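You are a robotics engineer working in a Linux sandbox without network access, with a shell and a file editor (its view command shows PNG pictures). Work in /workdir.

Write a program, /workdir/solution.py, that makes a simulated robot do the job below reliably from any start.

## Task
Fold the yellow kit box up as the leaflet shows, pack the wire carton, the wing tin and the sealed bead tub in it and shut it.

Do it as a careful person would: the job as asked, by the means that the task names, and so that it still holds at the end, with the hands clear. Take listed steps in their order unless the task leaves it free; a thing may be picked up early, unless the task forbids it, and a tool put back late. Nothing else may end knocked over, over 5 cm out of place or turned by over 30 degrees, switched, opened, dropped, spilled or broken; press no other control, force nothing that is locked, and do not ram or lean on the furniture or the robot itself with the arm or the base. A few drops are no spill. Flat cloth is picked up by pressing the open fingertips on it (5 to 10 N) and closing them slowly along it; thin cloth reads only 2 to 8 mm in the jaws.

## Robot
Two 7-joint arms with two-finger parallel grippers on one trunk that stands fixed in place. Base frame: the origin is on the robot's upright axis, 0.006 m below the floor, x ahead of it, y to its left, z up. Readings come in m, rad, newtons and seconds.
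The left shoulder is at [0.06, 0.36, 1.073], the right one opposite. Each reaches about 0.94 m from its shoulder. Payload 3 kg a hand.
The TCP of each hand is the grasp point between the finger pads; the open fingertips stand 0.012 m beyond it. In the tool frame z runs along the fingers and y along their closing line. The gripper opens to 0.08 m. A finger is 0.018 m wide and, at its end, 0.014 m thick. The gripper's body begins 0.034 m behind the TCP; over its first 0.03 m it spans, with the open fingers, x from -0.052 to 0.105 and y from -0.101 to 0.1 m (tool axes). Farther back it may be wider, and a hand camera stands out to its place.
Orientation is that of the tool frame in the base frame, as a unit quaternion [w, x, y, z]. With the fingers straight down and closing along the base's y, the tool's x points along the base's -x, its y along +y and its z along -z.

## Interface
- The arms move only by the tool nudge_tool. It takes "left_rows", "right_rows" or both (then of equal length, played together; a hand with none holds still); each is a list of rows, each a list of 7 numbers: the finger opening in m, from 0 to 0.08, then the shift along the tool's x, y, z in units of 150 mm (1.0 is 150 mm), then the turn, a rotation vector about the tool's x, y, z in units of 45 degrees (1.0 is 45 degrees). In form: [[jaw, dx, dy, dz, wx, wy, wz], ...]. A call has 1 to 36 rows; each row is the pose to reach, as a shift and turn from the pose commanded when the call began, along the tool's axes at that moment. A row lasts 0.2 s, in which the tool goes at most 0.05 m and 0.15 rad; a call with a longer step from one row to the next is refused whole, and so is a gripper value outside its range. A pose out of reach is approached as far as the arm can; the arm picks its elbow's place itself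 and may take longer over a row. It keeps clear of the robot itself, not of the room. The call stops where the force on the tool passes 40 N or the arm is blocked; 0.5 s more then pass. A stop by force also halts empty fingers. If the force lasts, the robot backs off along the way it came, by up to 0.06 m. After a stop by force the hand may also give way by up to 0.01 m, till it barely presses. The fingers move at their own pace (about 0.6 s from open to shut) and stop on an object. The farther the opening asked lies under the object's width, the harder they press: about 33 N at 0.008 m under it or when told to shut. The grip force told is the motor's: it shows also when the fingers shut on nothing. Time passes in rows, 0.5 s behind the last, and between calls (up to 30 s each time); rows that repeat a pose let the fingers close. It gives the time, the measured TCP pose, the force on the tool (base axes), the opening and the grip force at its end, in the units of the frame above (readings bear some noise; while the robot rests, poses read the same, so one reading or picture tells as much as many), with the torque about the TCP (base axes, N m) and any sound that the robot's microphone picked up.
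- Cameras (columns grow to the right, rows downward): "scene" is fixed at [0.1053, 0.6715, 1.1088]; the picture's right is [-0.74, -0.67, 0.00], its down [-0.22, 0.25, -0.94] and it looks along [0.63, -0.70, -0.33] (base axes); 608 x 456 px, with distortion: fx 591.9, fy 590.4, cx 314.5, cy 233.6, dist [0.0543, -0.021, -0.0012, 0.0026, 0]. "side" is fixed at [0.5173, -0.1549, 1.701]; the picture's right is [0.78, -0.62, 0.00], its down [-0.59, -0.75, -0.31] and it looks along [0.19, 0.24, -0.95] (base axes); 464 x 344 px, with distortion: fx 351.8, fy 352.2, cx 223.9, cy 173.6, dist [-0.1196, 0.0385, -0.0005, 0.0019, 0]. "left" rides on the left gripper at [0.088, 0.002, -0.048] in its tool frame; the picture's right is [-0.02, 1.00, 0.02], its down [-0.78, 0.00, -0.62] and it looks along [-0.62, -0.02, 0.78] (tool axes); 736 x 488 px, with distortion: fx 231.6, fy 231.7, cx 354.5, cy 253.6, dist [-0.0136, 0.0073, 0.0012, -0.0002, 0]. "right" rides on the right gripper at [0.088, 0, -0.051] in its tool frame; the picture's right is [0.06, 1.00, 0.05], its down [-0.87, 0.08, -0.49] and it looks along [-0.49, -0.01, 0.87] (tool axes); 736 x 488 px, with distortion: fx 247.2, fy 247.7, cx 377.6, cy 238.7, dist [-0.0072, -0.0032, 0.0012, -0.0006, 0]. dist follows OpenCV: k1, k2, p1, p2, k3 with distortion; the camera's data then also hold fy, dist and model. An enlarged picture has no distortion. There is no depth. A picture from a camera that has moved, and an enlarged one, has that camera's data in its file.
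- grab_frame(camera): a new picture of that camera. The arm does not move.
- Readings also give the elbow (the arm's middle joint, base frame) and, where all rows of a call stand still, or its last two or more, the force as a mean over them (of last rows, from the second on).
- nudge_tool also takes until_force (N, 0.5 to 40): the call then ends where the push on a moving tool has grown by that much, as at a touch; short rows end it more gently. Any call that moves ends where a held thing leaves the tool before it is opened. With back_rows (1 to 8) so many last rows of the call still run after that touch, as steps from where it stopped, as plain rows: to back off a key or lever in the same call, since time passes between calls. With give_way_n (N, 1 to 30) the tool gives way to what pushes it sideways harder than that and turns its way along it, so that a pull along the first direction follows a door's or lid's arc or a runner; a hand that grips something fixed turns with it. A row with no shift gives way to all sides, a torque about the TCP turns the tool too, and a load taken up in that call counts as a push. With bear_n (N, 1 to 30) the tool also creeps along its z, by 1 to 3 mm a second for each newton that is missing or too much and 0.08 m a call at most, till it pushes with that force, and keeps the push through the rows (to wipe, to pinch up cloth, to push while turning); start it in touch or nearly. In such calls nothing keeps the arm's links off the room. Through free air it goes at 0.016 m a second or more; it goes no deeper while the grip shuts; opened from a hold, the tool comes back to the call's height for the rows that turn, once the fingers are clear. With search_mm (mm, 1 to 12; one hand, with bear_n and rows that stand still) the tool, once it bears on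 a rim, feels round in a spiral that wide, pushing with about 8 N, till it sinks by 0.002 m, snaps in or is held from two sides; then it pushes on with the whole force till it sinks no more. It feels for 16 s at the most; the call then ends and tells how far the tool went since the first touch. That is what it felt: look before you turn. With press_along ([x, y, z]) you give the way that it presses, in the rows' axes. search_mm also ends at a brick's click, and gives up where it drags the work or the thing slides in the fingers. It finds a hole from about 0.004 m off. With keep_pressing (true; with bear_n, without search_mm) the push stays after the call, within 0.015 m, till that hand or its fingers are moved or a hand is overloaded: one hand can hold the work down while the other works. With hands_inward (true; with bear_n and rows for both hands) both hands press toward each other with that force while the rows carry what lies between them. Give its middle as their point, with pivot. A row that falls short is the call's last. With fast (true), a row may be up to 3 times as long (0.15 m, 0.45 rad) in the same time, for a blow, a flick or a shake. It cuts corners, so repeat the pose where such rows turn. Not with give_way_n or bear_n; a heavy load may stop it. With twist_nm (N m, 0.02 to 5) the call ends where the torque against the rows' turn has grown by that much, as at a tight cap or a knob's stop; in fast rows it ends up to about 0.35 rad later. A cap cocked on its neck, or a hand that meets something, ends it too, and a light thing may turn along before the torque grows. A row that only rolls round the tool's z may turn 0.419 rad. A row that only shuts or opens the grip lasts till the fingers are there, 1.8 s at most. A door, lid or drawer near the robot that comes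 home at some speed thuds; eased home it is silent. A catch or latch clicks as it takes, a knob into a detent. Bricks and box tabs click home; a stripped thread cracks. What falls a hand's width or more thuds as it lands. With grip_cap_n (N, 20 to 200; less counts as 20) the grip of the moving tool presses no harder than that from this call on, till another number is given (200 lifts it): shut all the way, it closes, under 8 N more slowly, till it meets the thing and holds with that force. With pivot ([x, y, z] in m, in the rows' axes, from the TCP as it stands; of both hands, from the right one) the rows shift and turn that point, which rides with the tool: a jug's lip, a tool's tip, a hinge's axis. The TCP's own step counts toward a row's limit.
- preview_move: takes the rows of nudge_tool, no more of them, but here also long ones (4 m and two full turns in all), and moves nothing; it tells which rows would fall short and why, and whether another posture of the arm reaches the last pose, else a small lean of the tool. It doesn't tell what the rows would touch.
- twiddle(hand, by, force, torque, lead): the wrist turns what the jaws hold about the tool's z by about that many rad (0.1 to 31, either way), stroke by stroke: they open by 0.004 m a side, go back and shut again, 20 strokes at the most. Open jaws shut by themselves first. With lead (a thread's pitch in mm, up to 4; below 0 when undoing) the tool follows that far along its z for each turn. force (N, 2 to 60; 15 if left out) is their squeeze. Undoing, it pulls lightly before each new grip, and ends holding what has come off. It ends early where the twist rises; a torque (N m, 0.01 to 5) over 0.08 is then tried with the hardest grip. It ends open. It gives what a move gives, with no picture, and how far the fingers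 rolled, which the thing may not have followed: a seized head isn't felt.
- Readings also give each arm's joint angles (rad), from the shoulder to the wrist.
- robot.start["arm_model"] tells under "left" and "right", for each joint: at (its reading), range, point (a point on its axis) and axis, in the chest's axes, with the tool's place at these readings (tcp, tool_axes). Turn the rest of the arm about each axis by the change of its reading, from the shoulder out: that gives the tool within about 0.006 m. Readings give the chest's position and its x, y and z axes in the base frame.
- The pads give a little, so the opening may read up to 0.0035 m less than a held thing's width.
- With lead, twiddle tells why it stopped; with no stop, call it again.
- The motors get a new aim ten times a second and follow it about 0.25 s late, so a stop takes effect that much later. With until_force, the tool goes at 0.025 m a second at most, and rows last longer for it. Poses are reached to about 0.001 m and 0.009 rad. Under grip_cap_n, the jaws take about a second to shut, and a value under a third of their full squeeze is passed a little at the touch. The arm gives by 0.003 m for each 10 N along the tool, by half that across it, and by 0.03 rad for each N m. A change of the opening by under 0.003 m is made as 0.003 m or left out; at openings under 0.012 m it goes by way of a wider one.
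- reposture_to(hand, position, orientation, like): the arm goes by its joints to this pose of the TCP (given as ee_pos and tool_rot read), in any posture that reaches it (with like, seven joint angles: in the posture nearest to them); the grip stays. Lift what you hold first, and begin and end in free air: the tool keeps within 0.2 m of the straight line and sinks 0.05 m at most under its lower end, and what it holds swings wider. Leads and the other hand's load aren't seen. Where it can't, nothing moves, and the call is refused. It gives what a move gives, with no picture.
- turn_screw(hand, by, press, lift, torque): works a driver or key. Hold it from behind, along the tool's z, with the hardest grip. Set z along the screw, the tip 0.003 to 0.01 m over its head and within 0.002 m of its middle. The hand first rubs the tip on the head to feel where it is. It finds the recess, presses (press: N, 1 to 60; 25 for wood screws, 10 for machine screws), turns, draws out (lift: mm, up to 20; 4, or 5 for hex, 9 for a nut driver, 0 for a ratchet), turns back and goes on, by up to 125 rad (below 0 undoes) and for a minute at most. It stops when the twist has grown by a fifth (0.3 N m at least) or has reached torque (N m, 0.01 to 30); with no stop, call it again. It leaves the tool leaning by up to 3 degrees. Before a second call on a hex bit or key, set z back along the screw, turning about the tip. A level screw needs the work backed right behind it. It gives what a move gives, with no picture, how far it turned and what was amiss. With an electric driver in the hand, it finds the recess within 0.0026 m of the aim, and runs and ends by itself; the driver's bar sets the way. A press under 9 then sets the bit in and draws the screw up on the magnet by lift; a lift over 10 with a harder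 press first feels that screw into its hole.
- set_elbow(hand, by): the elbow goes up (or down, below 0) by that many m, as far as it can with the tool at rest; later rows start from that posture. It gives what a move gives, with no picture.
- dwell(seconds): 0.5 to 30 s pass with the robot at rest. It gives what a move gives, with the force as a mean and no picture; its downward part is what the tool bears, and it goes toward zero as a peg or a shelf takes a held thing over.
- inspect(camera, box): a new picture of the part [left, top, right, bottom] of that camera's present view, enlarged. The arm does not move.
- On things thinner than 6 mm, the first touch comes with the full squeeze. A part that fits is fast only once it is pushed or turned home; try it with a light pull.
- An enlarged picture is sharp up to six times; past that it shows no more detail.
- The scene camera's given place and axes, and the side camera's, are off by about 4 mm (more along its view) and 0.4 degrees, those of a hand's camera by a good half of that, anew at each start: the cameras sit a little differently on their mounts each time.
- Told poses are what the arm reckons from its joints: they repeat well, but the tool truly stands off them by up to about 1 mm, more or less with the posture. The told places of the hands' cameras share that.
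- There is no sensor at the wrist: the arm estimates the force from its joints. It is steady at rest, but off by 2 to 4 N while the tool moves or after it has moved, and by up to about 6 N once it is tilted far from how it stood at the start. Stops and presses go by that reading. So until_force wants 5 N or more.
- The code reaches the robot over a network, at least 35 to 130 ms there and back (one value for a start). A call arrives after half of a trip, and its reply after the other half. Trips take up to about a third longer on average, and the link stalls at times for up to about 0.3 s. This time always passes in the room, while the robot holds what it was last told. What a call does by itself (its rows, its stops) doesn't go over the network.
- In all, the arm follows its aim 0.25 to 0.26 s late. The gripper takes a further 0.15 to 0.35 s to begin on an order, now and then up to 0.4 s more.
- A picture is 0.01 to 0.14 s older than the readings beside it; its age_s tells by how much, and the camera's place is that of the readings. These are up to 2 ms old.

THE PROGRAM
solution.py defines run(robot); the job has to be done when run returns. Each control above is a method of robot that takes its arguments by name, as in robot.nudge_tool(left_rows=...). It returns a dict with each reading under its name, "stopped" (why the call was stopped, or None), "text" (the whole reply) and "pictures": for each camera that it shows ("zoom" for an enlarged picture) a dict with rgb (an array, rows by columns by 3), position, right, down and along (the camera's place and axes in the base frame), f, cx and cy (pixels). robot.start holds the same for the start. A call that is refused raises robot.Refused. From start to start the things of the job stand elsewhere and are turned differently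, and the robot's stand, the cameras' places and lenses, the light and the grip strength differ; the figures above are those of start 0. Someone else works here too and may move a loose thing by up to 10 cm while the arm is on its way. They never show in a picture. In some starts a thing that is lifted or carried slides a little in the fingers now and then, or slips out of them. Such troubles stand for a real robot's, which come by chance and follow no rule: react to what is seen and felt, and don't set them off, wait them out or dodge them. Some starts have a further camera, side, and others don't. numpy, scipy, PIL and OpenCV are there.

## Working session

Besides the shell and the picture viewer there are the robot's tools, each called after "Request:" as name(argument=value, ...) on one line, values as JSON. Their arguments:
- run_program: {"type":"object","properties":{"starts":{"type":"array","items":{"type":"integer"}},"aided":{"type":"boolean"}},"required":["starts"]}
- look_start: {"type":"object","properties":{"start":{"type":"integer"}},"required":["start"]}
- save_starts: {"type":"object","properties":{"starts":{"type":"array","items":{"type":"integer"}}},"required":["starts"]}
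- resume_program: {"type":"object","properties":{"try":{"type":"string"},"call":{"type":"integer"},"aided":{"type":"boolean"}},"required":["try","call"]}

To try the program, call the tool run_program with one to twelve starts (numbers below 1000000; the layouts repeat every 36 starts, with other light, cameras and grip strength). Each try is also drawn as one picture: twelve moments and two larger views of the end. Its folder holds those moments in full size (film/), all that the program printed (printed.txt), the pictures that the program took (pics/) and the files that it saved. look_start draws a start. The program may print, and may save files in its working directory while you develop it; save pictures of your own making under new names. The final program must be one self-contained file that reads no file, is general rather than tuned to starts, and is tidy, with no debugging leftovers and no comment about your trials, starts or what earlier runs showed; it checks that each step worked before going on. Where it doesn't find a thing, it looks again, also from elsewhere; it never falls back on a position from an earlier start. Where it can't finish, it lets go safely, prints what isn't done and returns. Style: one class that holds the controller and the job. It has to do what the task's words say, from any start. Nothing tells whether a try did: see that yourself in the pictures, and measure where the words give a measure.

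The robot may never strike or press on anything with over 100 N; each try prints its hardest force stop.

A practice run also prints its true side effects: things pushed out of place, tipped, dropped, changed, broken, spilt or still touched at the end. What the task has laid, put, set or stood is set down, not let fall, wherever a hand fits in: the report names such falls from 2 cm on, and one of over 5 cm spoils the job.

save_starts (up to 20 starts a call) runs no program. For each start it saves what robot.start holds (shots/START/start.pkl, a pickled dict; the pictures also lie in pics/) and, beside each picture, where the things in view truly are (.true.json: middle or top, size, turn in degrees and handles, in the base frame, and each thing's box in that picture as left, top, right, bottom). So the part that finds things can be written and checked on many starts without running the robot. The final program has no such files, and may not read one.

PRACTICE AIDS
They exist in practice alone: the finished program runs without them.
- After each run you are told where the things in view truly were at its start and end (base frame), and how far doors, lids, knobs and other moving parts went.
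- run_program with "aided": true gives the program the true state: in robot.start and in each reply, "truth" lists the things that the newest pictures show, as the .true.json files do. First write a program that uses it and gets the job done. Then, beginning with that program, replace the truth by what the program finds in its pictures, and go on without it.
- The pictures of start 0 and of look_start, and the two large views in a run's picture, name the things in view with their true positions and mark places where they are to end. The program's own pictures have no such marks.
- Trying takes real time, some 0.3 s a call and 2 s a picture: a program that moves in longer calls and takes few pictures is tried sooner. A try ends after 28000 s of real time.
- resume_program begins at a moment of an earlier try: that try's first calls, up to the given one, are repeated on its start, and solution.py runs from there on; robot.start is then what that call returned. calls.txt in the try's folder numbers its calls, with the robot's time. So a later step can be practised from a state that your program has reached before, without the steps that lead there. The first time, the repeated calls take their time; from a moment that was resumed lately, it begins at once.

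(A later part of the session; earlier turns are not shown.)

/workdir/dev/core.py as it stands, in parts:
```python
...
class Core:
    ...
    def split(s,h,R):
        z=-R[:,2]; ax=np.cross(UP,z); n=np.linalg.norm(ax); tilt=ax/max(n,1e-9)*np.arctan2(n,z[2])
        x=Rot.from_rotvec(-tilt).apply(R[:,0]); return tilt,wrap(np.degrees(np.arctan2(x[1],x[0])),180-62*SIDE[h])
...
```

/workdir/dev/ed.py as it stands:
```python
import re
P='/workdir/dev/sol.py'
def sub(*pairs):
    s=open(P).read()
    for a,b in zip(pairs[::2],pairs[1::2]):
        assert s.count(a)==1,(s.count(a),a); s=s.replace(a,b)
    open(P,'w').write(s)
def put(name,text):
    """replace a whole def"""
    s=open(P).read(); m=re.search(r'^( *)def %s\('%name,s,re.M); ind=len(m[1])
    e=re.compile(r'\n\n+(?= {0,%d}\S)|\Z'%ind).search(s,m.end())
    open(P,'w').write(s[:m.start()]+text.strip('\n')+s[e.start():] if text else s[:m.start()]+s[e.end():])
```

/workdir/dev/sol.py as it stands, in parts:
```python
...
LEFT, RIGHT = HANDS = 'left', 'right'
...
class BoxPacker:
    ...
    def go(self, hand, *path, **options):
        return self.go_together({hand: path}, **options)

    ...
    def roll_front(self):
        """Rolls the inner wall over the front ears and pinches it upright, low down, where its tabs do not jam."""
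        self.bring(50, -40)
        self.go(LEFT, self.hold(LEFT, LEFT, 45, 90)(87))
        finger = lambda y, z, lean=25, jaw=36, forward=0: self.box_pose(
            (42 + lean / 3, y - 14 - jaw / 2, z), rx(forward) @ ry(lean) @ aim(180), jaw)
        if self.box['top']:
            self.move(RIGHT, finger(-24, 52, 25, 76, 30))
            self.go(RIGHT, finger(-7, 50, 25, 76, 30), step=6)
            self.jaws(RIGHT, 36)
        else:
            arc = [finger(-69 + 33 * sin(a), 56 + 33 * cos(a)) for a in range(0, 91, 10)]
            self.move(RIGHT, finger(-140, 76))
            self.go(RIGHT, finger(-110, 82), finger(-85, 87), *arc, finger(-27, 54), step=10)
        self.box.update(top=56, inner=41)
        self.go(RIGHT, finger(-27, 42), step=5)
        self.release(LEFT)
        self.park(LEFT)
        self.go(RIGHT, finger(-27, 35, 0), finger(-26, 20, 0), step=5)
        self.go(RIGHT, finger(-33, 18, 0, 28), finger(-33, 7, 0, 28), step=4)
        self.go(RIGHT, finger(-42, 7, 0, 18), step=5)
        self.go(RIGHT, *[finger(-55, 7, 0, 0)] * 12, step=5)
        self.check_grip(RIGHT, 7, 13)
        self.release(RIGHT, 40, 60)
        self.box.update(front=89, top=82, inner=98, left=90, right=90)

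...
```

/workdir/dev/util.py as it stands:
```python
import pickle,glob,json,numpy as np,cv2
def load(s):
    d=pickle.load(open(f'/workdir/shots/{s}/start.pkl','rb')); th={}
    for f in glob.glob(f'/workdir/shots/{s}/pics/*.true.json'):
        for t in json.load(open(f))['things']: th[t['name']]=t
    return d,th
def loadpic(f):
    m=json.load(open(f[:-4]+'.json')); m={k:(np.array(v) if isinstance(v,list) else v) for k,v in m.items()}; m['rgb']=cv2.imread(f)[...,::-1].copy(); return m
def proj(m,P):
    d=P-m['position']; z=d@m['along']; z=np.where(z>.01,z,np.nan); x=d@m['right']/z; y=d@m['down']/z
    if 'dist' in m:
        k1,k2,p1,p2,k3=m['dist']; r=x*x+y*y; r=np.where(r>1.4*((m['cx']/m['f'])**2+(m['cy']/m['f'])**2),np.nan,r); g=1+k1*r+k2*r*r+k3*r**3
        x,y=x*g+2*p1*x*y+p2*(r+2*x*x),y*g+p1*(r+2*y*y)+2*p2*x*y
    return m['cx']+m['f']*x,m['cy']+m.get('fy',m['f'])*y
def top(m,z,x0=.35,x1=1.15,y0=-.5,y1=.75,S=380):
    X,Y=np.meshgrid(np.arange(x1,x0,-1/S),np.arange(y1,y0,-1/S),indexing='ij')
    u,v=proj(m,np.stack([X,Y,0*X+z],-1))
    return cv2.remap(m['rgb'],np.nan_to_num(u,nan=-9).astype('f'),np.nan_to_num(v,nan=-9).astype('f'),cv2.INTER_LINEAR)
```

```bash
cd /workdir/dev && cat > t23.py <<'E'
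"""state and force through roll_front"""
import glob,re,sys
for run in sorted(f for a in sys.argv[1:] for f in glob.glob('/workdir/runs/'+a)):
    T={}; out=[]
    for l in open(run+'/full.txt'):
        w=l.split(); b=dict(T); T.update(re.findall(r'(\w+)=(-?\d+)',l))
        if w[1].startswith('roll_front') and w[2:4]==['go','r']:
            if not out: out.append(f"ri{b.get('ri')} ears{b.get('lfe')},{b.get('rfe')}")
            if len(out)<5: out.append(f"{w[4]} {T.get('ri')} {T.get('lfe')},{T.get('rfe')} t{T.get('to')} i{T.get('in')}")
    if out: print(run[-11:].strip('/').replace('_start',':'),' | '.join(out))
E
python3 t23.py '06[679]_*' '075_*'
```

```text
066:10 ri75 ears86,85 | F7 86 94,104 t74 i13 | F10 90 94,97 t85 i24 | F5 90 94,90 t98 i37 | F6 90 91,90 t98 i57
066:11 ri81 ears84,89 | F5 86 93,98 t72 i14 | F8 89 93,98 t82 i27 | F4 89 93,93 t97 i37 | F6 89 90,93 t97 i54
066:4 ri74 ears90,88 | F16 87 106,108 t77 i12 | F39 87 106,108 t77 i12 | F7 89 103,99 t85 i7 | F2 82 90,88 t62 i2
066:7 ri80 ears86,88 | F3 86 93,98 t71 i15 | F7 89 93,98 t82 i23 | F4 89 93,92 t98 i34 | F6 89 93,92 t98 i54
066:9 ri74 ears88,85 | F8 86 94,107 t75 i13 | F9 90 94,94 t85 i26 | F5 90 91,92 t98 i38 | F7 90 91,92 t98 i57
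067:11 ri75 ears87,84 | F6 85 94,106 t72 i13 | F9 91 94,101 t83 i24 | F6 91 94,93 t98 i36 | F6 91 94,93 t98 i54
067:12 ri75 ears86,84 | F7 85 93,106 t72 i13 | F9 91 93,103 t83 i20 | F5 91 93,92 t97 i35 | F4 91 91,92 t97 i56
067:13 ri75 ears86,83 | F6 86 94,105 t72 i14 | F7 90 94,100 t82 i24 | F5 90 91,93 t98 i37 | F6 90 91,90 t98 i56
067:4 ri78 ears86,83 | F4 86 94,104 t72 i14 | F7 90 94,100 t82 i24 | F5 90 94,94 t98 i37 | F6 90 94,91 t98 i54
067:5 ri75 ears87,84 | F5 86 94,104 t74 i14 | F9 90 94,100 t81 i26 | F6 90 91,91 t98 i38 | F7 90 91,91 t98 i56
067:9 ri74 ears86,85 | F8 86 94,108 t73 i14 | F11 91 94,103 t84 i22 | F6 91 94,92 t97 i36 | F6 91 91,92 t97 i57
069:12 ri74 ears86,85 | F7 85 94,108 t71 i14 | F10 91 94,105 t82 i21 | F3 91 94,91 t96 i37 | F5 91 94,91 t96 i55
069:14 ri75 ears87,84 | F5 86 100,104 t75 i12 | F14 86 100,104 t70 i34 | F4 90 93,93 t97 i36 | F5 90 93,93 t97 i55
069:15 ri75 ears86,82 | F6 84 94,107 t69 i14 | F9 91 94,102 t84 i21 | F5 91 94,92 t97 i36 | F3 91 90,92 t97 i60
069:17 ri77 ears86,84 | F3 86 94,102 t71 i13 | F7 90 94,99 t82 i24 | F4 90 94,94 t98 i34 | F5 90 94,94 t98 i54
069:18 ri80 ears86,89 | F6 85 93,98 t70 i16 | F10 89 93,98 t82 i24 | F5 89 93,93 t98 i35 | F7 89 93,93 t98 i53
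069:19 ri75 ears86,83 | F5 85 93,105 t70 i13 | F9 90 93,105 t83 i19 | F5 90 93,93 t98 i34 | F6 90 93,93 t98 i53
075:37 ri75 ears87,84 | F7 85 94,107 t71 i14 | F10 90 94,104 t81 i22 | F3 90 94,91 t97 i36 | F5 90 94,91 t97 i57
075:39 ri75 ears86,83 | F6 85 93,106 t70 i14 | F10 91 93,103 t85 i19 | F4 91 93,92 t98 i35 | F4 91 93,92 t98 i55
075:42 ri73 ears86,82 | F5 84 94,110 t70 i14 | F8 90 94,110 t80 i19 | F32 90 94,107 t85 i21 | F5 90 90,90 t97 i56
075:44 ri74 ears86,83 | F5 85 93,108 t71 i14 | F9 91 93,104 t83 i21 | F4 91 93,90 t97 i36 | F6 91 93,90 t97 i55
```

```bash
cd /workdir/dev && cp sol.py sol_079.py && python3 - <<'E'
from ed import *
sub("""        self.go(RIGHT, finger(-27, 42), step=5)
""","""        self.go(RIGHT, finger(-27, 42), step=5)
        for _ in range(4):
            self.go(RIGHT, finger(-27, 50), step=5)
            self.go(RIGHT, finger(-27, 42), step=5)
""")
E
grep -E 'roll|look' ../runs/075_start42/log.txt | grep -A2 roll; ./B state=075_start42:272 stop=click
```

```text
== 256 t=565 roll the inner wall over
 272 look 539,229,-34 err -0.8 -0.7 -0.4 le=72/71
 ! 288 roll_front:713 go r F32 o35.0 e20 
 301 look 533,232,-35 err -0.3 -0.2 -0.6 fr=90/90
 320 look 532,231,-35 err 0.2 -1.2 0.4
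```

Request:
resume_program(try="075_start42", call=272, aided=true)

```text
start 42: the program ran to its end; ended at 660 s after 41 calls; force stops 0; side effects: none; picture: runs/079_start42/film.png
truly, at the start (base frame, m): yellow kit box middle [0.679, 0.296, 0.751], turned -2.0 degrees; wire carton middle [0.65, 0.068, 0.759], turned 67.0 degrees; yellow kit box inside top [0.679, 0.298, 0.753], turned -2.0 degrees; wing tin middle [0.794, 0.005, 0.758], turned -20.0 degrees; sealed bead tub middle [0.735, 0.095, 0.76], turned 111.0 degrees; round punch middle [0.613, -0.098, 0.78], turned -92.0 degrees; round punch middle [0.66, -0.1, 0.78], turned -92.0 degrees; round punch middle [0.706, -0.102, 0.78], turned -92.0 degrees; round punch middle [0.753, -0.104, 0.78], turned -92.0 degrees; yellow kit box left side middle [0.58, 0.3, 0.751], turned to -0.0 degrees (shut 90.0, open 0.0); punch stand middle [0.73, -0.103, 0.758], turned -92.0 degrees; yellow kit box left back ear middle [0.583, 0.393, 0.751], turned to 0.0 degrees (shut 90.0, open 0.0); yellow kit box left front ear middle [0.576, 0.203, 0.751], turned to -0.0 degrees (shut 90.0, open 0.0); round punch middle [0.8, -0.105, 0.78], turned -92.0 degrees; guide plate middle [0.613, -0.291, 0.757], turned -72.0 degrees; cutter die middle [0.748, -0.272, 0.775], turned -83.0 degrees
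truly, at the end (base frame, m): yellow kit box middle [0.534, 0.231, 0.751], turned -35.0 degrees; wire carton middle [0.65, 0.068, 0.759], turned 67.0 degrees; yellow kit box inside top [0.535, 0.233, 0.753], turned -35.0 degrees; wing tin middle [0.794, 0.005, 0.758], turned -20.0 degrees; sealed bead tub middle [0.735, 0.095, 0.76], turned 111.0 degrees; yellow kit box right back ear middle [0.614, 0.257, 0.774], turned to 93.0 degrees (shut 90.0, open 0.0); yellow kit box left back ear middle [0.529, 0.316, 0.774], turned to 92.9 degrees (shut 90.0, open 0.0); yellow kit box wall top middle [0.495, 0.175, 0.797], turned to 78.0 degrees (shut 90.0, open 0.0); yellow kit box right side middle [0.597, 0.188, 0.774], turned to 88.6 degrees (shut 90.0, open 0.0); yellow kit box left side middle [0.47, 0.275, 0.774], turned to 88.6 degrees (shut 90.0, open 0.0); yellow kit box inner wall middle [0.497, 0.178, 0.775], turned to 100.9 degrees (shut 90.0, open 0.0); yellow kit box back wall middle [0.587, 0.309, 0.751], turned to -0.0 degrees (shut 90.0, open 0.0); yellow kit box front wall middle [0.493, 0.172, 0.774], turned to 89.5 degrees (shut 90.0, open 0.0); yellow kit box left front ear middle [0.455, 0.203, 0.774], turned to 89.6 degrees (shut 90.0, open 0.0); yellow kit box lid middle [0.638, 0.382, 0.751], turned to 0.0 degrees (shut 90.0, open 0.0); yellow kit box right lid wing middle [0.713, 0.334, 0.751], turned to 0.2 degrees (shut 90.0, open 0.0)
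truly, parts that move: yellow kit box left side turns from 90 (shut) to 0 (open) degrees: -0 at the start, -0 to 119.7 on the way, 88.6 at the end; yellow kit box left back ear turns from 90 (shut) to 0 (open) degrees: 0 at the start, 0 to 156.9 on the way, 92.9 at the end; yellow kit box left front ear turns from 90 (shut) to 0 (open) degrees: -0 at the start, -0 to 143.4 on the way, 89.6 at the end; yellow kit box back wall turns from 90 (shut) to 0 (open) degrees: -0 at the start, -0.3 to 0.3 on the way, -0 at the end; yellow kit box right side turns from 90 (shut) to 0 (open) degrees: -0 at the start, -0 to 134.2 on the way, 88.6 at the end; yellow kit box right back ear turns from 90 (shut) to 0 (open) degrees: 0 at the start, 0 to 157.2 on the way, 93 at the end; yellow kit box front wall turns from 90 (shut) to 0 (open) degrees: -0 at the start, -0.2 to 91 on the way, 89.5 at the end; yellow kit box lid turns from 90 (shut) to 0 (open) degrees: 0 at the start, 0 to 0.1 on the way, 0 at the end
```

```bash
cd /workdir && dev/F $(ls runs | tail -1) 278 300
```

```text
278 roll_front:708 go l F4 o2.8 g40 e1  le=86
279 roll_front:717 move r F1 o35.7 e0  
280 roll_front:717 move r F3 o35.7  
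281 roll_front:717 move r F3 o35.7 e1  
282 roll_front:718 go r F4 o35.3 e2  ri=84 lfe=94 rfe=110 in=14 to=70 fr=91
283 roll_front:720 go r F8 o35.7 e5  ri=91 rfe=107 in=23 to=79
284 roll_front:722 go r F1 o35.7 e2  ri=87 rfe=97 in=16 to=75
285 roll_front:723 go r F8 o35.7 e5  in=25 to=78
286 roll_front:722 go r F1 o35.7 e2  in=17 to=75
287 roll_front:723 go r F8 o35.7 e5  in=27
288 roll_front:722 go r F2 o35.7 e2  in=18
289 roll_front:723 go r F6 o35.7 e4  in=29
290 roll_front:722 go r F3 o35.7 e1  rfe=94 in=19
291 roll_front:723 go r F6 o35.7 e4  in=29
292 roll_front:724 release l F1 o29.8 e0  to=77
293 roll_front:724 release l F2 o29.8 e1  to=80
294 roll_front:725 park l F1 o29.8 e1  in=26 to=83
295 roll_front:725 park l F2 o29.8  to=86
296 roll_front:726 go r F3 o36.0 e2  x=536 y=233 le=90 ri=90 in=36 to=98
297 roll_front:727 go r F5 o26.7 e2  lfe=91 rfe=91 in=57
298 roll_front:728 go r F4 o18.3 e2 row 1 the held thing left the tool
299 roll_front:728 go r F2 o18.3 e0 row 1 the held thing left the tool
300 roll_front:728 go r F2 o18.3 e0  
```

```bash
cd /workdir && dev/F 079_start42 297 306;  dev/F 079_start42 297 304 q | cut -c60-140; grep -c 'held thing' runs/06[79]_*/full.txt runs/075*/full.txt | grep -v ':0'
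```

```text
297 roll_front:727 go r F5 o26.7 e2  lfe=91 rfe=91 in=57
298 roll_front:728 go r F4 o18.3 e2 row 1 the held thing left the tool
299 roll_front:728 go r F2 o18.3 e0 row 1 the held thing left the tool
300 roll_front:728 go r F2 o18.3 e0  
301 roll_front:729 go r F2 o9.3 g40 e0  
302 roll_front:731 release r F2 o40.3 e0  
303 roll_front:731 release r F2 o40.3 e0  
304 look:1088 look r F2 o40.3 e1  
305 look:1088 look r F3 o40.3  
306 look:1088 look l F2 o29.8  
40.0, 155.0, 772.0], [-2.2, 0.8, 4.7])
536.0, 152.0, 768.0], [-0.8, 3.5, -1.7])
537.0, 152.0, 769.0], [-1.1, 1.3, -0.4])
537.0, 152.0, 769.0], [-0.9, 1.5, -0.6])
535.0, 149.0, 769.0], [-0.8, 2.1, 0.0])
535.0, 149.0, 769.0], [-1.1, 2.2, 0.1])
.0, 148.0, 830.0], [-0.3, -0.2, -2.3])
4.0, 148.0, 863.0], [-1.1, 1.3, -1.3])
runs/067_start11/full.txt:1
runs/067_start12/full.txt:1
runs/067_start4/full.txt:1
runs/067_start5/full.txt:1
runs/067_start9/full.txt:1
runs/069_start12/full.txt:2
runs/069_start14/full.txt:1
runs/069_start17/full.txt:1
runs/069_start18/full.txt:2
runs/069_start19/full.txt:2
runs/075_start39/full.txt:1
```

```bash
cd /workdir/dev && cp sol_079.py sol.py && python3 - <<'E'
from ed import *
sub("""        self.go(RIGHT, finger(-27, 42), step=5)
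""","""        self.go(RIGHT, *(finger(-27, z) for z in (42, 42, 50, 50) * 3 + (42,)), step=5)  # rocking lets the ears slip under
""")
E
cp sol.py sol_080.py; ./B; G='FAIL|lim|gap|BENCH' python3 mock.py 1 6 8 15 16
```

```text
Not done: pack the bead tub, and all after it (the bead tub does not stay in place).
[1]  [6] ears:llim4=3 [8] in_bench:BENCH=30 hover:rFAIL=102 hover:rlim7=10 picture_over:rFAIL=102 picture_over:rlim7=10 let_go:rFAIL=90 let_go:rlim7=10 park:rFAIL=72 park:rlim7=10 [15] in_bench:BENCH=30 [16]  
```

Request:
run_program(starts=[51,52,144,146,148,149,151,153], aided=true)

```text
start 51: the program ran to its end; ended at 1196 s after 589 calls; force stops 0; side effects: none; picture: runs/080_start51/film.png
truly, at the start (base frame, m): yellow kit box middle [0.709, 0.189, 0.735], turned 10.0 degrees; wire carton middle [0.742, -0.027, 0.743], turned -109.0 degrees; yellow kit box inside top [0.709, 0.191, 0.737], turned 10.0 degrees; wing tin middle [0.835, -0.024, 0.743], turned 77.0 degrees; sealed bead tub middle [0.622, -0.038, 0.744], turned -22.0 degrees; round punch middle [0.626, -0.12, 0.765], turned -86.0 degrees; yellow kit box left back ear middle [0.596, 0.264, 0.735], turned to 0.0 degrees (shut 90.0, open 0.0); yellow kit box left lid wing middle [0.589, 0.357, 0.735], turned to 0.0 degrees (shut 90.0, open 0.0); round punch middle [0.675, -0.116, 0.765], turned -86.0 degrees; yellow kit box left side middle [0.612, 0.172, 0.735], turned to -0.0 degrees (shut 90.0, open 0.0); yellow kit box back wall middle [0.693, 0.282, 0.735], turned to -0.0 degrees (shut 90.0, open 0.0); yellow kit box lid middle [0.677, 0.37, 0.735], turned to 0.0 degrees (shut 90.0, open 0.0); round punch middle [0.723, -0.113, 0.765], turned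 -86.0 degrees; yellow kit box lid flap middle [0.662, 0.453, 0.735], turned to 0.0 degrees (shut 90.0, open 0.0); guide plate middle [0.652, -0.339, 0.741], turned -89.0 degrees; yellow kit box left front ear middle [0.629, 0.077, 0.735], turned to -0.0 degrees (shut 90.0, open 0.0)
truly, at the end (base frame, m): yellow kit box middle [0.617, 0.146, 0.735], turned 61.0 degrees; yellow kit box inside top [0.616, 0.147, 0.737], turned 61.0 degrees; yellow kit box right side middle [0.654, 0.213, 0.758], turned to 89.5 degrees (shut 90.0, open 0.0); yellow kit box right lid wing middle [0.647, 0.21, 0.761], turned to 96.1 degrees (shut 90.0, open 0.0); yellow kit box lid middle [0.611, 0.15, 0.778], turned to 94.3 degrees (shut 90.0, open 0.0); yellow kit box wall top middle [0.678, 0.113, 0.781], turned to 83.7 degrees (shut 90.0, open 0.0); yellow kit box lid flap middle [0.67, 0.117, 0.758], turned to 85.3 degrees (shut 90.0, open 0.0); yellow kit box inner wall middle [0.674, 0.115, 0.759], turned to 95.4 degrees (shut 90.0, open 0.0); yellow kit box front wall middle [0.68, 0.112, 0.758], turned to 89.4 degrees (shut 90.0, open 0.0); yellow kit box back wall middle [0.554, 0.181, 0.758], turned to 87.3 degrees (shut 90.0, open 0.0); yellow kit box left side middle [0.581, 0.079, 0.758], turned to 90.6 degrees (shut 90.0, open 0.0); box leaflet middle [0.966, 0.324, 0.866], turned -75.0 degrees; round punch middle [0.626, -0.12, 0.765], turned -86.0 degrees; guide plate middle [0.652, -0.339, 0.741], turned -89.0 degrees; round punch middle [0.675, -0.116, 0.765], turned -86.0 degrees; round punch middle [0.723, -0.113, 0.765], turned -86.0 degrees
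truly, parts that move: yellow kit box left back ear turns from 90 (shut) to 0 (open) degrees: 0 at the start, 0 to 158.2 on the way, 89.4 at the end; yellow kit box left lid wing turns from 90 (shut) to 0 (open) degrees: 0 at the start, -0.9 to 159 on the way, 94.5 at the end; yellow kit box left side turns from 90 (shut) to 0 (open) degrees: -0 at the start, -0 to 120.9 on the way, 90.6 at the end; yellow kit box back wall turns from 90 (shut) to 0 (open) degrees: -0 at the start, -1.4 to 90.7 on the way, 87.3 at the end; yellow kit box lid turns from 90 (shut) to 0 (open) degrees: 0 at the start, -2.5 to 94.3 on the way, 94.3 at the end; yellow kit box lid flap turns from 90 (shut) to 0 (open) degrees: 0 at the start, -2.5 to 91.4 on the way, 85.3 at the end; yellow kit box left front ear turns from 90 (shut) to 0 (open) degrees: -0 at the start, -0 to 145 on the way, 89.6 at the end; yellow kit box right side turns from 90 (shut) to 0 (open) degrees: -0 at the start, -0 to 134.3 on the way, 89.5 at the end

start 52: the program ran to its end; ended at 1114 s after 541 calls; force stops 0; side effects: none; picture: runs/080_start52/film.png
truly, at the start (base frame, m): yellow kit box middle [0.682, 0.075, 0.747], turned -1.0 degrees; wire carton middle [0.741, -0.137, 0.754], turned 63.0 degrees; yellow kit box inside top [0.682, 0.077, 0.749], turned -1.0 degrees; wing tin middle [0.661, -0.159, 0.754], turned 122.0 degrees; sealed bead tub middle [0.562, -0.139, 0.756], turned 136.0 degrees; round punch middle [0.571, -0.302, 0.774], turned -73.0 degrees; round punch middle [0.612, -0.29, 0.774], turned -73.0 degrees; round punch middle [0.654, -0.277, 0.774], turned -73.0 degrees; round punch middle [0.695, -0.265, 0.774], turned -73.0 degrees; punch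 stand middle [0.674, -0.271, 0.753], turned -73.0 degrees; guide plate middle [0.609, -0.454, 0.753], turned -91.0 degrees; round punch middle [0.736, -0.253, 0.774], turned -73.0 degrees; yellow kit box left back ear middle [0.585, 0.171, 0.747], turned to 0.0 degrees (shut 90.0, open 0.0); yellow kit box left lid wing middle [0.597, 0.263, 0.747], turned to 0.0 degrees (shut 90.0, open 0.0); cutter die middle [0.721, -0.437, 0.771], turned -97.0 degrees; round punch middle [0.777, -0.241, 0.774], turned -73.0 degrees
truly, at the end (base frame, m): yellow kit box middle [0.616, 0.022, 0.747], turned 61.0 degrees; yellow kit box inside top [0.615, 0.023, 0.749], turned 61.0 degrees; yellow kit box right side middle [0.654, 0.089, 0.77], turned to 89.3 degrees (shut 90.0, open 0.0); yellow kit box right lid wing middle [0.647, 0.086, 0.774], turned to 95.8 degrees (shut 90.0, open 0.0); yellow kit box lid middle [0.61, 0.026, 0.791], turned to 93.7 degrees (shut 90.0, open 0.0); yellow kit box right back ear middle [0.581, 0.1, 0.77], turned to 89.4 degrees (shut 90.0, open 0.0); yellow kit box wall top middle [0.676, -0.011, 0.793], turned to 82.7 degrees (shut 90.0, open 0.0); yellow kit box lid flap middle [0.669, -0.007, 0.772], turned to 85.9 degrees (shut 90.0, open 0.0); yellow kit box inner wall middle [0.673, -0.009, 0.771], turned to 96.3 degrees (shut 90.0, open 0.0); yellow kit box front wall middle [0.679, -0.013, 0.77], turned to 89.4 degrees (shut 90.0, open 0.0); yellow kit box back wall middle [0.553, 0.057, 0.77], turned to 87.3 degrees (shut 90.0, open 0.0); yellow kit box left side middle [0.579, -0.045, 0.77], turned to 90.2 degrees (shut 90.0, open 0.0); round punch middle [0.571, -0.302, 0.774], turned -73.0 degrees; box leaflet middle [0.93, 0.206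, 0.878], turned -88.0 degrees; round punch middle [0.612, -0.29, 0.774], turned -73.0 degrees; round punch middle [0.654, -0.277, 0.774], turned -73.0 degrees
truly, parts that move: yellow kit box left back ear turns from 90 (shut) to 0 (open) degrees: 0 at the start, 0 to 158.3 on the way, 89.4 at the end; yellow kit box left lid wing turns from 90 (shut) to 0 (open) degrees: 0 at the start, -2 to 158.9 on the way, 94.4 at the end; yellow kit box left side turns from 90 (shut) to 0 (open) degrees: -0 at the start, -0 to 119.9 on the way, 90.2 at the end; yellow kit box back wall turns from 90 (shut) to 0 (open) degrees: -0 at the start, -1.6 to 90.7 on the way, 87.3 at the end; yellow kit box right side turns from 90 (shut) to 0 (open) degrees: -0 at the start, -0 to 134.4 on the way, 89.3 at the end; yellow kit box right back ear turns from 90 (shut) to 0 (open) degrees: 0 at the start, 0 to 161 on the way, 89.4 at the end; yellow kit box front wall turns from 90 (shut) to 0 (open) degrees: -0 at the start, -0.1 to 91 on the way, 89.4 at the end; yellow kit box lid turns from 90 (shut) to 0 (open) degrees: 0 at the start, -2.4 to 93.7 on the way, 93.7 at the end

start 144: the program ran to its end; ended at 1132 s after 548 calls; force stops 0; side effects: none; picture: runs/080_start144/film.png
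truly, at the start (base frame, m): yellow kit box middle [0.711, 0.131, 0.747], turned 30.0 degrees; wire carton middle [0.629, -0.064, 0.755], turned 3.0 degrees; yellow kit box inside top [0.71, 0.132, 0.749], turned 30.0 degrees; wing tin middle [0.847, -0.086, 0.755], turned -113.0 degrees; sealed bead tub middle [0.745, -0.107, 0.755], turned -141.0 degrees; round punch middle [0.627, -0.227, 0.774], turned -80.0 degrees; round punch middle [0.67, -0.219, 0.774], turned -80.0 degrees; round punch middle [0.713, -0.211, 0.774], turned -80.0 degrees; yellow kit box lid middle [0.619, 0.289, 0.747], turned to -0.0 degrees (shut 90.0, open 0.0); yellow kit box back wall middle [0.663, 0.212, 0.747], turned to -0.0 degrees (shut 90.0, open 0.0); yellow kit box left lid wing middle [0.54, 0.247, 0.747], turned to 0.0 degrees (shut 90.0, open 0.0); yellow kit box lid flap middle [0.576, 0.362, 0.747], turned to 0.0 degrees (shut 90.0, open 0.0); yellow kit box right lid wing middle [0.694, 0.336, 0.747], turned to 0.0 degrees (shut 90.0, open 0.0); round punch middle [0.755, -0.203, 0.774], turned -80.0 degrees; yellow kit box left back ear middle [0.578, 0.162, 0.747], turned to 0.0 degrees (shut 90.0, open 0.0); punch stand middle [0.734, -0.207, 0.753], turned -80.0 degrees
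truly, at the end (base frame, m): yellow kit box middle [0.631, 0.08, 0.747], turned 61.0 degrees; yellow kit box inside top [0.629, 0.081, 0.749], turned 61.0 degrees; yellow kit box right side middle [0.668, 0.147, 0.77], turned to 89.2 degrees (shut 90.0, open 0.0); yellow kit box right lid wing middle [0.661, 0.143, 0.775], turned to 96.8 degrees (shut 90.0, open 0.0); yellow kit box right back ear middle [0.595, 0.158, 0.77], turned to 89.5 degrees (shut 90.0, open 0.0); yellow kit box lid middle [0.624, 0.083, 0.792], turned to 93.1 degrees (shut 90.0, open 0.0); yellow kit box wall top middle [0.691, 0.047, 0.793], turned to 81.2 degrees (shut 90.0, open 0.0); yellow kit box lid flap middle [0.683, 0.051, 0.773], turned to 86.4 degrees (shut 90.0, open 0.0); yellow kit box inner wall middle [0.687, 0.049, 0.771], turned to 97.8 degrees (shut 90.0, open 0.0); yellow kit box front wall middle [0.694, 0.045, 0.77], turned to 89.4 degrees (shut 90.0, open 0.0); yellow kit box back wall middle [0.567, 0.115, 0.77], turned to 87.2 degrees (shut 90.0, open 0.0); yellow kit box left lid wing middle [0.593, 0.021, 0.775], turned to 96.0 degrees (shut 90.0, open 0.0); yellow kit box left side middle [0.594, 0.013, 0.77], turned to 89.7 degrees (shut 90.0, open 0.0); box leaflet middle [0.979, 0.163, 0.878], turned -86.0 degrees; round punch middle [0.627, -0.227, 0.774], turned -80.0 degrees; round punch middle [0.67, -0.219, 0.774], turned -80.0 degrees
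truly, parts that move: yellow kit box lid turns from 90 (shut) to 0 (open) degrees: -0 at the start, -2.4 to 93.1 on the way, 93.1 at the end; yellow kit box back wall turns from 90 (shut) to 0 (open) degrees: -0 at the start, -1 to 90.7 on the way, 87.2 at the end; yellow kit box left lid wing turns from 90 (shut) to 0 (open) degrees: 0 at the start, -1.5 to 158.8 on the way, 96 at the end; yellow kit box lid flap turns from 90 (shut) to 0 (open) degrees: 0 at the start, -2.3 to 91.4 on the way, 86.4 at the end; yellow kit box right lid wing turns from 90 (shut) to 0 (open) degrees: 0 at the start, 0 to 163.5 on the way, 96.8 at the end; yellow kit box left back ear turns from 90 (shut) to 0 (open) degrees: 0 at the start, 0 to 158 on the way, 89.4 at the end; yellow kit box right back ear turns from 90 (shut) to 0 (open) degrees: 0 at the start, 0 to 158.6 on the way, 89.5 at the end; yellow kit box right side turns from 90 (shut) to 0 (open) degrees: -0 at the start, -0 to 131.8 on the way, 89.2 at the end

start 146: the program ran to its end; ended at 1089 s after 542 calls; force stops 0; side effects: none; picture: runs/080_start146/film.png
truly, at the start (base frame, m): yellow kit box middle [0.691, -0.034, 0.744], turned -5.0 degrees; wire carton middle [0.772, -0.261, 0.753], turned -17.0 degrees; yellow kit box inside top [0.691, -0.032, 0.746], turned -5.0 degrees; wing tin middle [0.693, -0.245, 0.752], turned -92.0 degrees; sealed bead tub middle [0.607, -0.247, 0.752], turned -4.0 degrees; yellow kit box left lid wing middle [0.62, 0.16, 0.744], turned to 0.0 degrees (shut 90.0, open 0.0); yellow kit box left back ear middle [0.601, 0.069, 0.744], turned to 0.0 degrees (shut 90.0, open 0.0); yellow kit box lid middle [0.708, 0.149, 0.744], turned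 to 0.0 degrees (shut 90.0, open 0.0); yellow kit box back wall middle [0.7, 0.06, 0.744], turned to -0.0 degrees (shut 90.0, open 0.0); yellow kit box lid flap middle [0.716, 0.233, 0.744], turned to 0.0 degrees (shut 90.0, open 0.0); round punch middle [0.565, -0.339, 0.775], turned -97.0 degrees; round punch middle [0.613, -0.344, 0.775], turned -97.0 degrees; yellow kit box left side middle [0.592, -0.025, 0.744], turned to -0.0 degrees (shut 90.0, open 0.0); round punch middle [0.662, -0.35, 0.775], turned -97.0 degrees; yellow kit box right lid wing middle [0.797, 0.143, 0.744], turned to 0.0 degrees (shut 90.0, open 0.0); guide plate middle [0.568, -0.519, 0.75], turned -103.0 degrees
truly, at the end (base frame, m): yellow kit box middle [0.618, 0.01, 0.744], turned 62.0 degrees; yellow kit box inside top [0.617, 0.011, 0.746], turned 62.0 degrees; yellow kit box right side middle [0.654, 0.078, 0.767], turned to 89.3 degrees (shut 90.0, open 0.0); yellow kit box right lid wing middle [0.648, 0.074, 0.771], turned to 94.4 degrees (shut 90.0, open 0.0); yellow kit box right back ear middle [0.582, 0.087, 0.767], turned to 89.6 degrees (shut 90.0, open 0.0); yellow kit box lid middle [0.612, 0.013, 0.788], turned to 93.7 degrees (shut 90.0, open 0.0); yellow kit box wall top middle [0.679, -0.022, 0.79], turned to 82.2 degrees (shut 90.0, open 0.0); yellow kit box lid flap middle [0.671, -0.018, 0.769], turned to 85.9 degrees (shut 90.0, open 0.0); yellow kit box inner wall middle [0.675, -0.02, 0.768], turned to 96.8 degrees (shut 90.0, open 0.0); yellow kit box front wall middle [0.682, -0.024, 0.767], turned to 89.4 degrees (shut 90.0, open 0.0); yellow kit box back wall middle [0.554, 0.044, 0.767], turned to 87.3 degrees (shut 90.0, open 0.0); yellow kit box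 left lid wing middle [0.581, -0.05, 0.771], turned to 95.7 degrees (shut 90.0, open 0.0); yellow kit box left side middle [0.582, -0.057, 0.767], turned to 90.3 degrees (shut 90.0, open 0.0); round punch middle [0.565, -0.339, 0.775], turned -97.0 degrees; round punch middle [0.613, -0.344, 0.775], turned -97.0 degrees; round punch middle [0.662, -0.35, 0.775], turned -97.0 degrees
truly, parts that move: yellow kit box left lid wing turns from 90 (shut) to 0 (open) degrees: 0 at the start, -1.3 to 161.1 on the way, 95.7 at the end; yellow kit box left back ear turns from 90 (shut) to 0 (open) degrees: 0 at the start, 0 to 159 on the way, 89.4 at the end; yellow kit box lid turns from 90 (shut) to 0 (open) degrees: 0 at the start, -2.1 to 93.7 on the way, 93.7 at the end; yellow kit box back wall turns from 90 (shut) to 0 (open) degrees: -0 at the start, -1.5 to 90.7 on the way, 87.3 at the end; yellow kit box lid flap turns from 90 (shut) to 0 (open) degrees: 0 at the start, -2.5 to 91.5 on the way, 85.9 at the end; yellow kit box left side turns from 90 (shut) to 0 (open) degrees: -0 at the start, -0 to 121.8 on the way, 90.3 at the end; yellow kit box right lid wing turns from 90 (shut) to 0 (open) degrees: 0 at the start, -0.2 to 160.4 on the way, 94.4 at the end; yellow kit box right side turns from 90 (shut) to 0 (open) degrees: -0 at the start, -0 to 133.4 on the way, 89.3 at the end

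start 148: the program ran to its end; ended at 1140 s after 570 calls; force stops 0; side effects: none; picture: runs/080_start148/film.png
truly, at the start (base frame, m): yellow kit box middle [0.712, 0.112, 0.746], turned 26.0 degrees; wire carton middle [0.738, -0.16, 0.754], turned -65.0 degrees; yellow kit box inside top [0.711, 0.114, 0.748], turned 26.0 degrees; wing tin middle [0.862, -0.097, 0.753], turned -153.0 degrees; sealed bead tub middle [0.613, -0.128, 0.756], turned -113.0 degrees; round punch middle [0.667, -0.233, 0.773], turned -85.0 degrees; yellow kit box left lid wing middle [0.552, 0.242, 0.746], turned to 0.0 degrees (shut 90.0, open 0.0); yellow kit box left back ear middle [0.582, 0.154, 0.746], turned to 0.0 degrees (shut 90.0, open 0.0); round punch middle [0.709, -0.229, 0.773], turned -85.0 degrees; guide plate middle [0.653, -0.393, 0.752], turned -89.0 degrees; yellow kit box lid middle [0.633, 0.277, 0.746], turned to 0.0 degrees (shut 90.0, open 0.0); yellow kit box back wall middle [0.671, 0.197, 0.746], turned to -0.0 degrees (shut 90.0, open 0.0); round punch middle [0.752, -0.225, 0.773], turned -85.0 degrees; yellow kit box left side middle [0.623, 0.069, 0.746], turned to -0.0 degrees (shut 90.0, open 0.0); yellow kit box lid flap middle [0.597, 0.354, 0.746], turned to 0.0 degrees (shut 90.0, open 0.0); round punch middle [0.794, -0.221, 0.773], turned -85.0 degrees
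truly, at the end (base frame, m): yellow kit box middle [0.636, 0.03, 0.746], turned 61.0 degrees; yellow kit box inside top [0.634, 0.031, 0.748], turned 61.0 degrees; yellow kit box right lid wing middle [0.666, 0.093, 0.775], turned to 96.6 degrees (shut 90.0, open 0.0); yellow kit box right side middle [0.673, 0.097, 0.769], turned to 89.0 degrees (shut 90.0, open 0.0); yellow kit box lid middle [0.629, 0.034, 0.792], turned to 92.0 degrees (shut 90.0, open 0.0); yellow kit box wall top middle [0.696, -0.003, 0.792], turned to 81.0 degrees (shut 90.0, open 0.0); yellow kit box lid flap middle [0.688, 0.001, 0.775], turned to 87.4 degrees (shut 90.0, open 0.0); yellow kit box inner wall middle [0.692, -0.001, 0.77], turned to 98.0 degrees (shut 90.0, open 0.0); yellow kit box front wall middle [0.698, -0.005, 0.769], turned to 89.4 degrees (shut 90.0, open 0.0); yellow kit box back wall middle [0.572, 0.065, 0.769], turned to 87.2 degrees (shut 90.0, open 0.0); yellow kit box left lid wing middle [0.602, -0.021, 0.779], turned to 130.4 degrees (shut 90.0, open 0.0); yellow kit box left side middle [0.599, -0.037, 0.769], turned to 90.7 degrees (shut 90.0, open 0.0); round punch middle [0.667, -0.233, 0.773], turned -85.0 degrees; box leaflet middle [1.018, 0.14, 0.877], turned -85.0 degrees; guide plate middle [0.653, -0.393, 0.752], turned -89.0 degrees; round punch middle [0.709, -0.229, 0.773], turned -85.0 degrees
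truly, parts that move: yellow kit box left lid wing turns from 90 (shut) to 0 (open) degrees: 0 at the start, -1.5 to 159.7 on the way, 130.4 at the end; yellow kit box left back ear turns from 90 (shut) to 0 (open) degrees: 0 at the start, 0 to 155.4 on the way, 89.4 at the end; yellow kit box lid turns from 90 (shut) to 0 (open) degrees: 0 at the start, -2.5 to 92 on the way, 92 at the end; yellow kit box back wall turns from 90 (shut) to 0 (open) degrees: -0 at the start, -1.1 to 90.6 on the way, 87.2 at the end; yellow kit box left side turns from 90 (shut) to 0 (open) degrees: -0 at the start, -0 to 119.7 on the way, 90.7 at the end; yellow kit box lid flap turns from 90 (shut) to 0 (open) degrees: 0 at the start, -2.5 to 91.4 on the way, 87.4 at the end; yellow kit box right side turns from 90 (shut) to 0 (open) degrees: -0 at the start, -0 to 134.7 on the way, 89 at the end; yellow kit box right back ear turns from 90 (shut) to 0 (open) degrees: 0 at the start, -0.4 to 159.3 on the way, 89.5 at the end

start 149: the program ran to its end; ended at 1140 s after 580 calls; force stops 0; side effects: none; picture: runs/080_start149/film.png
truly, at the start (base frame, m): yellow kit box middle [0.653, 0.149, 0.739], turned 12.0 degrees; wire carton middle [0.735, -0.094, 0.746], turned 13.0 degrees; yellow kit box inside top [0.653, 0.151, 0.741], turned 12.0 degrees; wing tin middle [0.598, -0.074, 0.746], turned 166.0 degrees; sealed bead tub middle [0.807, -0.101, 0.747], turned 13.0 degrees; yellow kit box left back ear middle [0.537, 0.22, 0.739], turned to 0.0 degrees (shut 90.0, open 0.0); yellow kit box left side middle [0.556, 0.128, 0.739], turned to 0.0 degrees (shut 90.0, open 0.0); yellow kit box back wall middle [0.634, 0.241, 0.739], turned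 to -0.0 degrees (shut 90.0, open 0.0); yellow kit box left lid wing middle [0.527, 0.312, 0.739], turned to 0.0 degrees (shut 90.0, open 0.0); round punch middle [0.614, -0.191, 0.769], turned -87.0 degrees; yellow kit box lid middle [0.615, 0.328, 0.739], turned to 0.0 degrees (shut 90.0, open 0.0); round punch middle [0.663, -0.189, 0.769], turned -87.0 degrees; yellow kit box left front ear middle [0.577, 0.034, 0.739], turned to -0.0 degrees (shut 90.0, open 0.0); yellow kit box right back ear middle [0.73, 0.262, 0.739], turned to 0.0 degrees (shut 90.0, open 0.0); round punch middle [0.711, -0.187, 0.769], turned -87.0 degrees; yellow kit box front wall middle [0.673, 0.057, 0.739], turned to -0.0 degrees (shut 90.0, open 0.0)
truly, at the end (base frame, m): yellow kit box middle [0.62, 0.08, 0.739], turned 61.0 degrees; yellow kit box right lid wing middle [0.651, 0.143, 0.772], turned to 96.6 degrees (shut 90.0, open 0.0); yellow kit box right side middle [0.657, 0.148, 0.762], turned to 88.8 degrees (shut 90.0, open 0.0); yellow kit box lid middle [0.613, 0.084, 0.789], turned to 89.1 degrees (shut 90.0, open 0.0); yellow kit box wall top middle [0.68, 0.047, 0.785], turned to 82.7 degrees (shut 90.0, open 0.0); yellow kit box lid flap middle [0.673, 0.051, 0.776], turned to 89.4 degrees (shut 90.0, open 0.0); yellow kit box inner wall middle [0.677, 0.049, 0.763], turned to 96.4 degrees (shut 90.0, open 0.0); yellow kit box front wall middle [0.683, 0.046, 0.762], turned to 89.4 degrees (shut 90.0, open 0.0); yellow kit box back wall middle [0.556, 0.115, 0.762], turned to 86.8 degrees (shut 90.0, open 0.0); yellow kit box left lid wing middle [0.583, 0.02, 0.772], turned to 94.8 degrees (shut 90.0, open 0.0); yellow kit box left side middle [0.583, 0.013,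 0.762], turned to 90.4 degrees (shut 90.0, open 0.0); box leaflet middle [0.948, 0.188, 0.87], turned -79.0 degrees; round punch middle [0.614, -0.191, 0.769], turned -87.0 degrees; guide plate middle [0.628, -0.353, 0.745], turned -73.0 degrees; round punch middle [0.663, -0.189, 0.769], turned -87.0 degrees; round punch middle [0.711, -0.187, 0.769], turned -87.0 degrees
truly, parts that move: yellow kit box left back ear turns from 90 (shut) to 0 (open) degrees: 0 at the start, 0 to 156.9 on the way, 89.4 at the end; yellow kit box left side turns from 90 (shut) to 0 (open) degrees: 0 at the start, 0 to 119.9 on the way, 90.4 at the end; yellow kit box back wall turns from 90 (shut) to 0 (open) degrees: -0 at the start, -1.2 to 90.7 on the way, 86.8 at the end; yellow kit box left lid wing turns from 90 (shut) to 0 (open) degrees: 0 at the start, -1.2 to 159.5 on the way, 94.8 at the end; yellow kit box lid turns from 90 (shut) to 0 (open) degrees: 0 at the start, -2.3 to 89.2 on the way, 89.1 at the end; yellow kit box left front ear turns from 90 (shut) to 0 (open) degrees: -0 at the start, -0 to 145.9 on the way, 89.6 at the end; yellow kit box right back ear turns from 90 (shut) to 0 (open) degrees: 0 at the start, -1 to 161.3 on the way, 89.3 at the end; yellow kit box front wall turns from 90 (shut) to 0 (open) degrees: -0 at the start, -0.1 to 91.1 on the way, 89.4 at the end

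start 151: the program ran to its end; ended at 1297 s after 639 calls; force stops 0; side effects: none; picture: runs/080_start151/film.png
truly, at the start (base frame, m): yellow kit box middle [0.724, 0.073, 0.733], turned 9.0 degrees; wire carton middle [0.694, -0.166, 0.74], turned 124.0 degrees; yellow kit box inside top [0.723, 0.075, 0.734], turned 9.0 degrees; wing tin middle [0.602, -0.154, 0.739], turned 43.0 degrees; sealed bead tub middle [0.566, -0.049, 0.741], turned 20.0 degrees; yellow kit box left lid wing middle [0.608, 0.244, 0.733], turned to 0.0 degrees (shut 90.0, open 0.0); yellow kit box left back ear middle [0.612, 0.151, 0.733], turned to 0.0 degrees (shut 90.0, open 0.0); round punch middle [0.577, -0.23, 0.759], turned -95.0 degrees; round punch middle [0.62, -0.234, 0.759], turned -95.0 degrees; guide plate middle [0.561, -0.443, 0.739], turned -83.0 degrees; cutter die middle [0.655, -0.389, 0.757], turned -75.0 degrees; yellow kit box lid middle [0.696, 0.255, 0.733], turned to -0.0 degrees (shut 90.0, open 0.0); round punch middle [0.662, -0.237, 0.759], turned -95.0 degrees; yellow kit box back wall middle [0.709, 0.167, 0.733], turned to 0.0 degrees (shut 90.0, open 0.0); yellow kit box lid flap middle [0.683, 0.338, 0.733], turned to 0.0 degrees (shut 90.0, open 0.0); round punch middle [0.705, -0.241, 0.759], turned -95.0 degrees
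truly, at the end (base frame, m): yellow kit box middle [0.62, 0.033, 0.733], turned 61.0 degrees; yellow kit box inside top [0.618, 0.033, 0.734], turned 61.0 degrees; yellow kit box right side middle [0.657, 0.1, 0.755], turned to 89.2 degrees (shut 90.0, open 0.0); yellow kit box right lid wing middle [0.65, 0.096, 0.76], turned to 95.6 degrees (shut 90.0, open 0.0); yellow kit box lid middle [0.613, 0.036, 0.777], turned to 93.3 degrees (shut 90.0, open 0.0); yellow kit box wall top middle [0.679, -0.001, 0.778], turned to 81.0 degrees (shut 90.0, open 0.0); yellow kit box lid flap middle [0.672, 0.003, 0.758], turned to 86.3 degrees (shut 90.0, open 0.0); yellow kit box inner wall middle [0.676, 0.001, 0.757], turned to 98.0 degrees (shut 90.0, open 0.0); yellow kit box front wall middle [0.682, -0.002, 0.755], turned to 89.4 degrees (shut 90.0, open 0.0); yellow kit box back wall middle [0.556, 0.068, 0.755], turned to 87.2 degrees (shut 90.0, open 0.0); yellow kit box left lid wing middle [0.581, -0.027, 0.76], turned to 94.6 degrees (shut 90.0, open 0.0); yellow kit box left back ear middle [0.535, 0.021, 0.756], turned to 89.3 degrees (shut 90.0, open 0.0); yellow kit box left side middle [0.582, -0.034, 0.755], turned to 89.3 degrees (shut 90.0, open 0.0); box leaflet middle [0.948, 0.129, 0.864], turned -88.0 degrees; round punch middle [0.577, -0.23, 0.759], turned -95.0 degrees; round punch middle [0.62, -0.234, 0.759], turned -95.0 degrees
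truly, parts that move: yellow kit box left lid wing turns from 90 (shut) to 0 (open) degrees: 0 at the start, -0.5 to 160.5 on the way, 94.6 at the end; yellow kit box left back ear turns from 90 (shut) to 0 (open) degrees: 0 at the start, 0 to 156.4 on the way, 89.3 at the end; yellow kit box lid turns from 90 (shut) to 0 (open) degrees: -0 at the start, -2.4 to 93.3 on the way, 93.3 at the end; yellow kit box back wall turns from 90 (shut) to 0 (open) degrees: 0 at the start, -1.4 to 90.7 on the way, 87.2 at the end; yellow kit box lid flap turns from 90 (shut) to 0 (open) degrees: 0 at the start, -1.9 to 91.4 on the way, 86.3 at the end; yellow kit box left side turns from 90 (shut) to 0 (open) degrees: -0 at the start, -0 to 119.8 on the way, 89.3 at the end; yellow kit box right side turns from 90 (shut) to 0 (open) degrees: -0 at the start, -0 to 133.1 on the way, 89.2 at the end; yellow kit box right back ear turns from 90 (shut) to 0 (open) degrees: 0 at the start, 0 to 159.8 on the way, 89.4 at the end

start 153: the program ran to its end; ended at 1109 s after 560 calls; force stops 0; side effects: none; picture: runs/080_start153/film.png
truly, at the start (base frame, m): yellow kit box middle [0.67, 0.113, 0.744], turned 28.0 degrees; wire carton middle [0.778, -0.162, 0.752], turned -167.0 degrees; yellow kit box inside top [0.669, 0.115, 0.746], turned 28.0 degrees; wing tin middle [0.572, -0.126, 0.751], turned -108.0 degrees; sealed bead tub middle [0.71, -0.147, 0.754], turned 173.0 degrees; round punch middle [0.586, -0.235, 0.774], turned -89.0 degrees; round punch middle [0.634, -0.235, 0.774], turned -89.0 degrees; round punch middle [0.682, -0.234, 0.774], turned -89.0 degrees; round punch middle [0.729, -0.234, 0.774], turned -89.0 degrees;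 punch stand middle [0.706, -0.234, 0.751], turned -89.0 degrees; guide plate middle [0.592, -0.434, 0.75], turned -78.0 degrees; cutter die middle [0.697, -0.388, 0.767], turned -69.0 degrees; yellow kit box left lid wing middle [0.504, 0.235, 0.744], turned to 0.0 degrees (shut 90.0, open 0.0); yellow kit box lid middle [0.583, 0.275, 0.744], turned to -0.0 degrees (shut 90.0, open 0.0); round punch middle [0.777, -0.233, 0.774], turned -89.0 degrees; yellow kit box left back ear middle [0.539, 0.149, 0.744], turned to 0.0 degrees (shut 90.0, open 0.0)
truly, at the end (base frame, m): yellow kit box middle [0.618, 0.032, 0.744], turned 61.0 degrees; yellow kit box inside top [0.617, 0.033, 0.746], turned 61.0 degrees; yellow kit box right side middle [0.656, 0.1, 0.767], turned to 89.3 degrees (shut 90.0, open 0.0); yellow kit box right lid wing middle [0.649, 0.097, 0.772], turned to 93.8 degrees (shut 90.0, open 0.0); yellow kit box right back ear middle [0.583, 0.111, 0.767], turned to 89.4 degrees (shut 90.0, open 0.0); yellow kit box lid middle [0.612, 0.036, 0.789], turned to 93.4 degrees (shut 90.0, open 0.0); yellow kit box wall top middle [0.678, -0.001, 0.79], turned to 81.5 degrees (shut 90.0, open 0.0); yellow kit box lid flap middle [0.671, 0.003, 0.77], turned to 86.1 degrees (shut 90.0, open 0.0); yellow kit box inner wall middle [0.675, 0.001, 0.768], turned to 97.5 degrees (shut 90.0, open 0.0); yellow kit box front wall middle [0.681, -0.002, 0.767], turned to 89.4 degrees (shut 90.0, open 0.0); yellow kit box back wall middle [0.555, 0.068, 0.767], turned to 87.2 degrees (shut 90.0, open 0.0); yellow kit box left lid wing middle [0.58, -0.028, 0.772], turned to 91.2 degrees (shut 90.0, open 0.0); yellow kit box left side middle [0.581, -0.035, 0.767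], turned to 89.5 degrees (shut 90.0, open 0.0); box leaflet middle [0.938, 0.22, 0.876], turned -87.0 degrees; round punch middle [0.586, -0.235, 0.774], turned -89.0 degrees; round punch middle [0.634, -0.235, 0.774], turned -89.0 degrees
truly, parts that move: yellow kit box left lid wing turns from 90 (shut) to 0 (open) degrees: 0 at the start, -0.7 to 153.8 on the way, 91.2 at the end; yellow kit box lid turns from 90 (shut) to 0 (open) degrees: -0 at the start, -2.3 to 93.4 on the way, 93.4 at the end; yellow kit box left back ear turns from 90 (shut) to 0 (open) degrees: 0 at the start, 0 to 155.4 on the way, 89.4 at the end; yellow kit box back wall turns from 90 (shut) to 0 (open) degrees: -0 at the start, -1.6 to 90.6 on the way, 87.2 at the end; yellow kit box left side turns from 90 (shut) to 0 (open) degrees: 0 at the start, 0 to 119.7 on the way, 89.5 at the end; yellow kit box right side turns from 90 (shut) to 0 (open) degrees: -0 at the start, -0 to 134.6 on the way, 89.3 at the end; yellow kit box right back ear turns from 90 (shut) to 0 (open) degrees: 0 at the start, -0.3 to 159.4 on the way, 89.4 at the end; yellow kit box front wall turns from 90 (shut) to 0 (open) degrees: -0 at the start, -0.1 to 91 on the way, 89.4 at the end
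```

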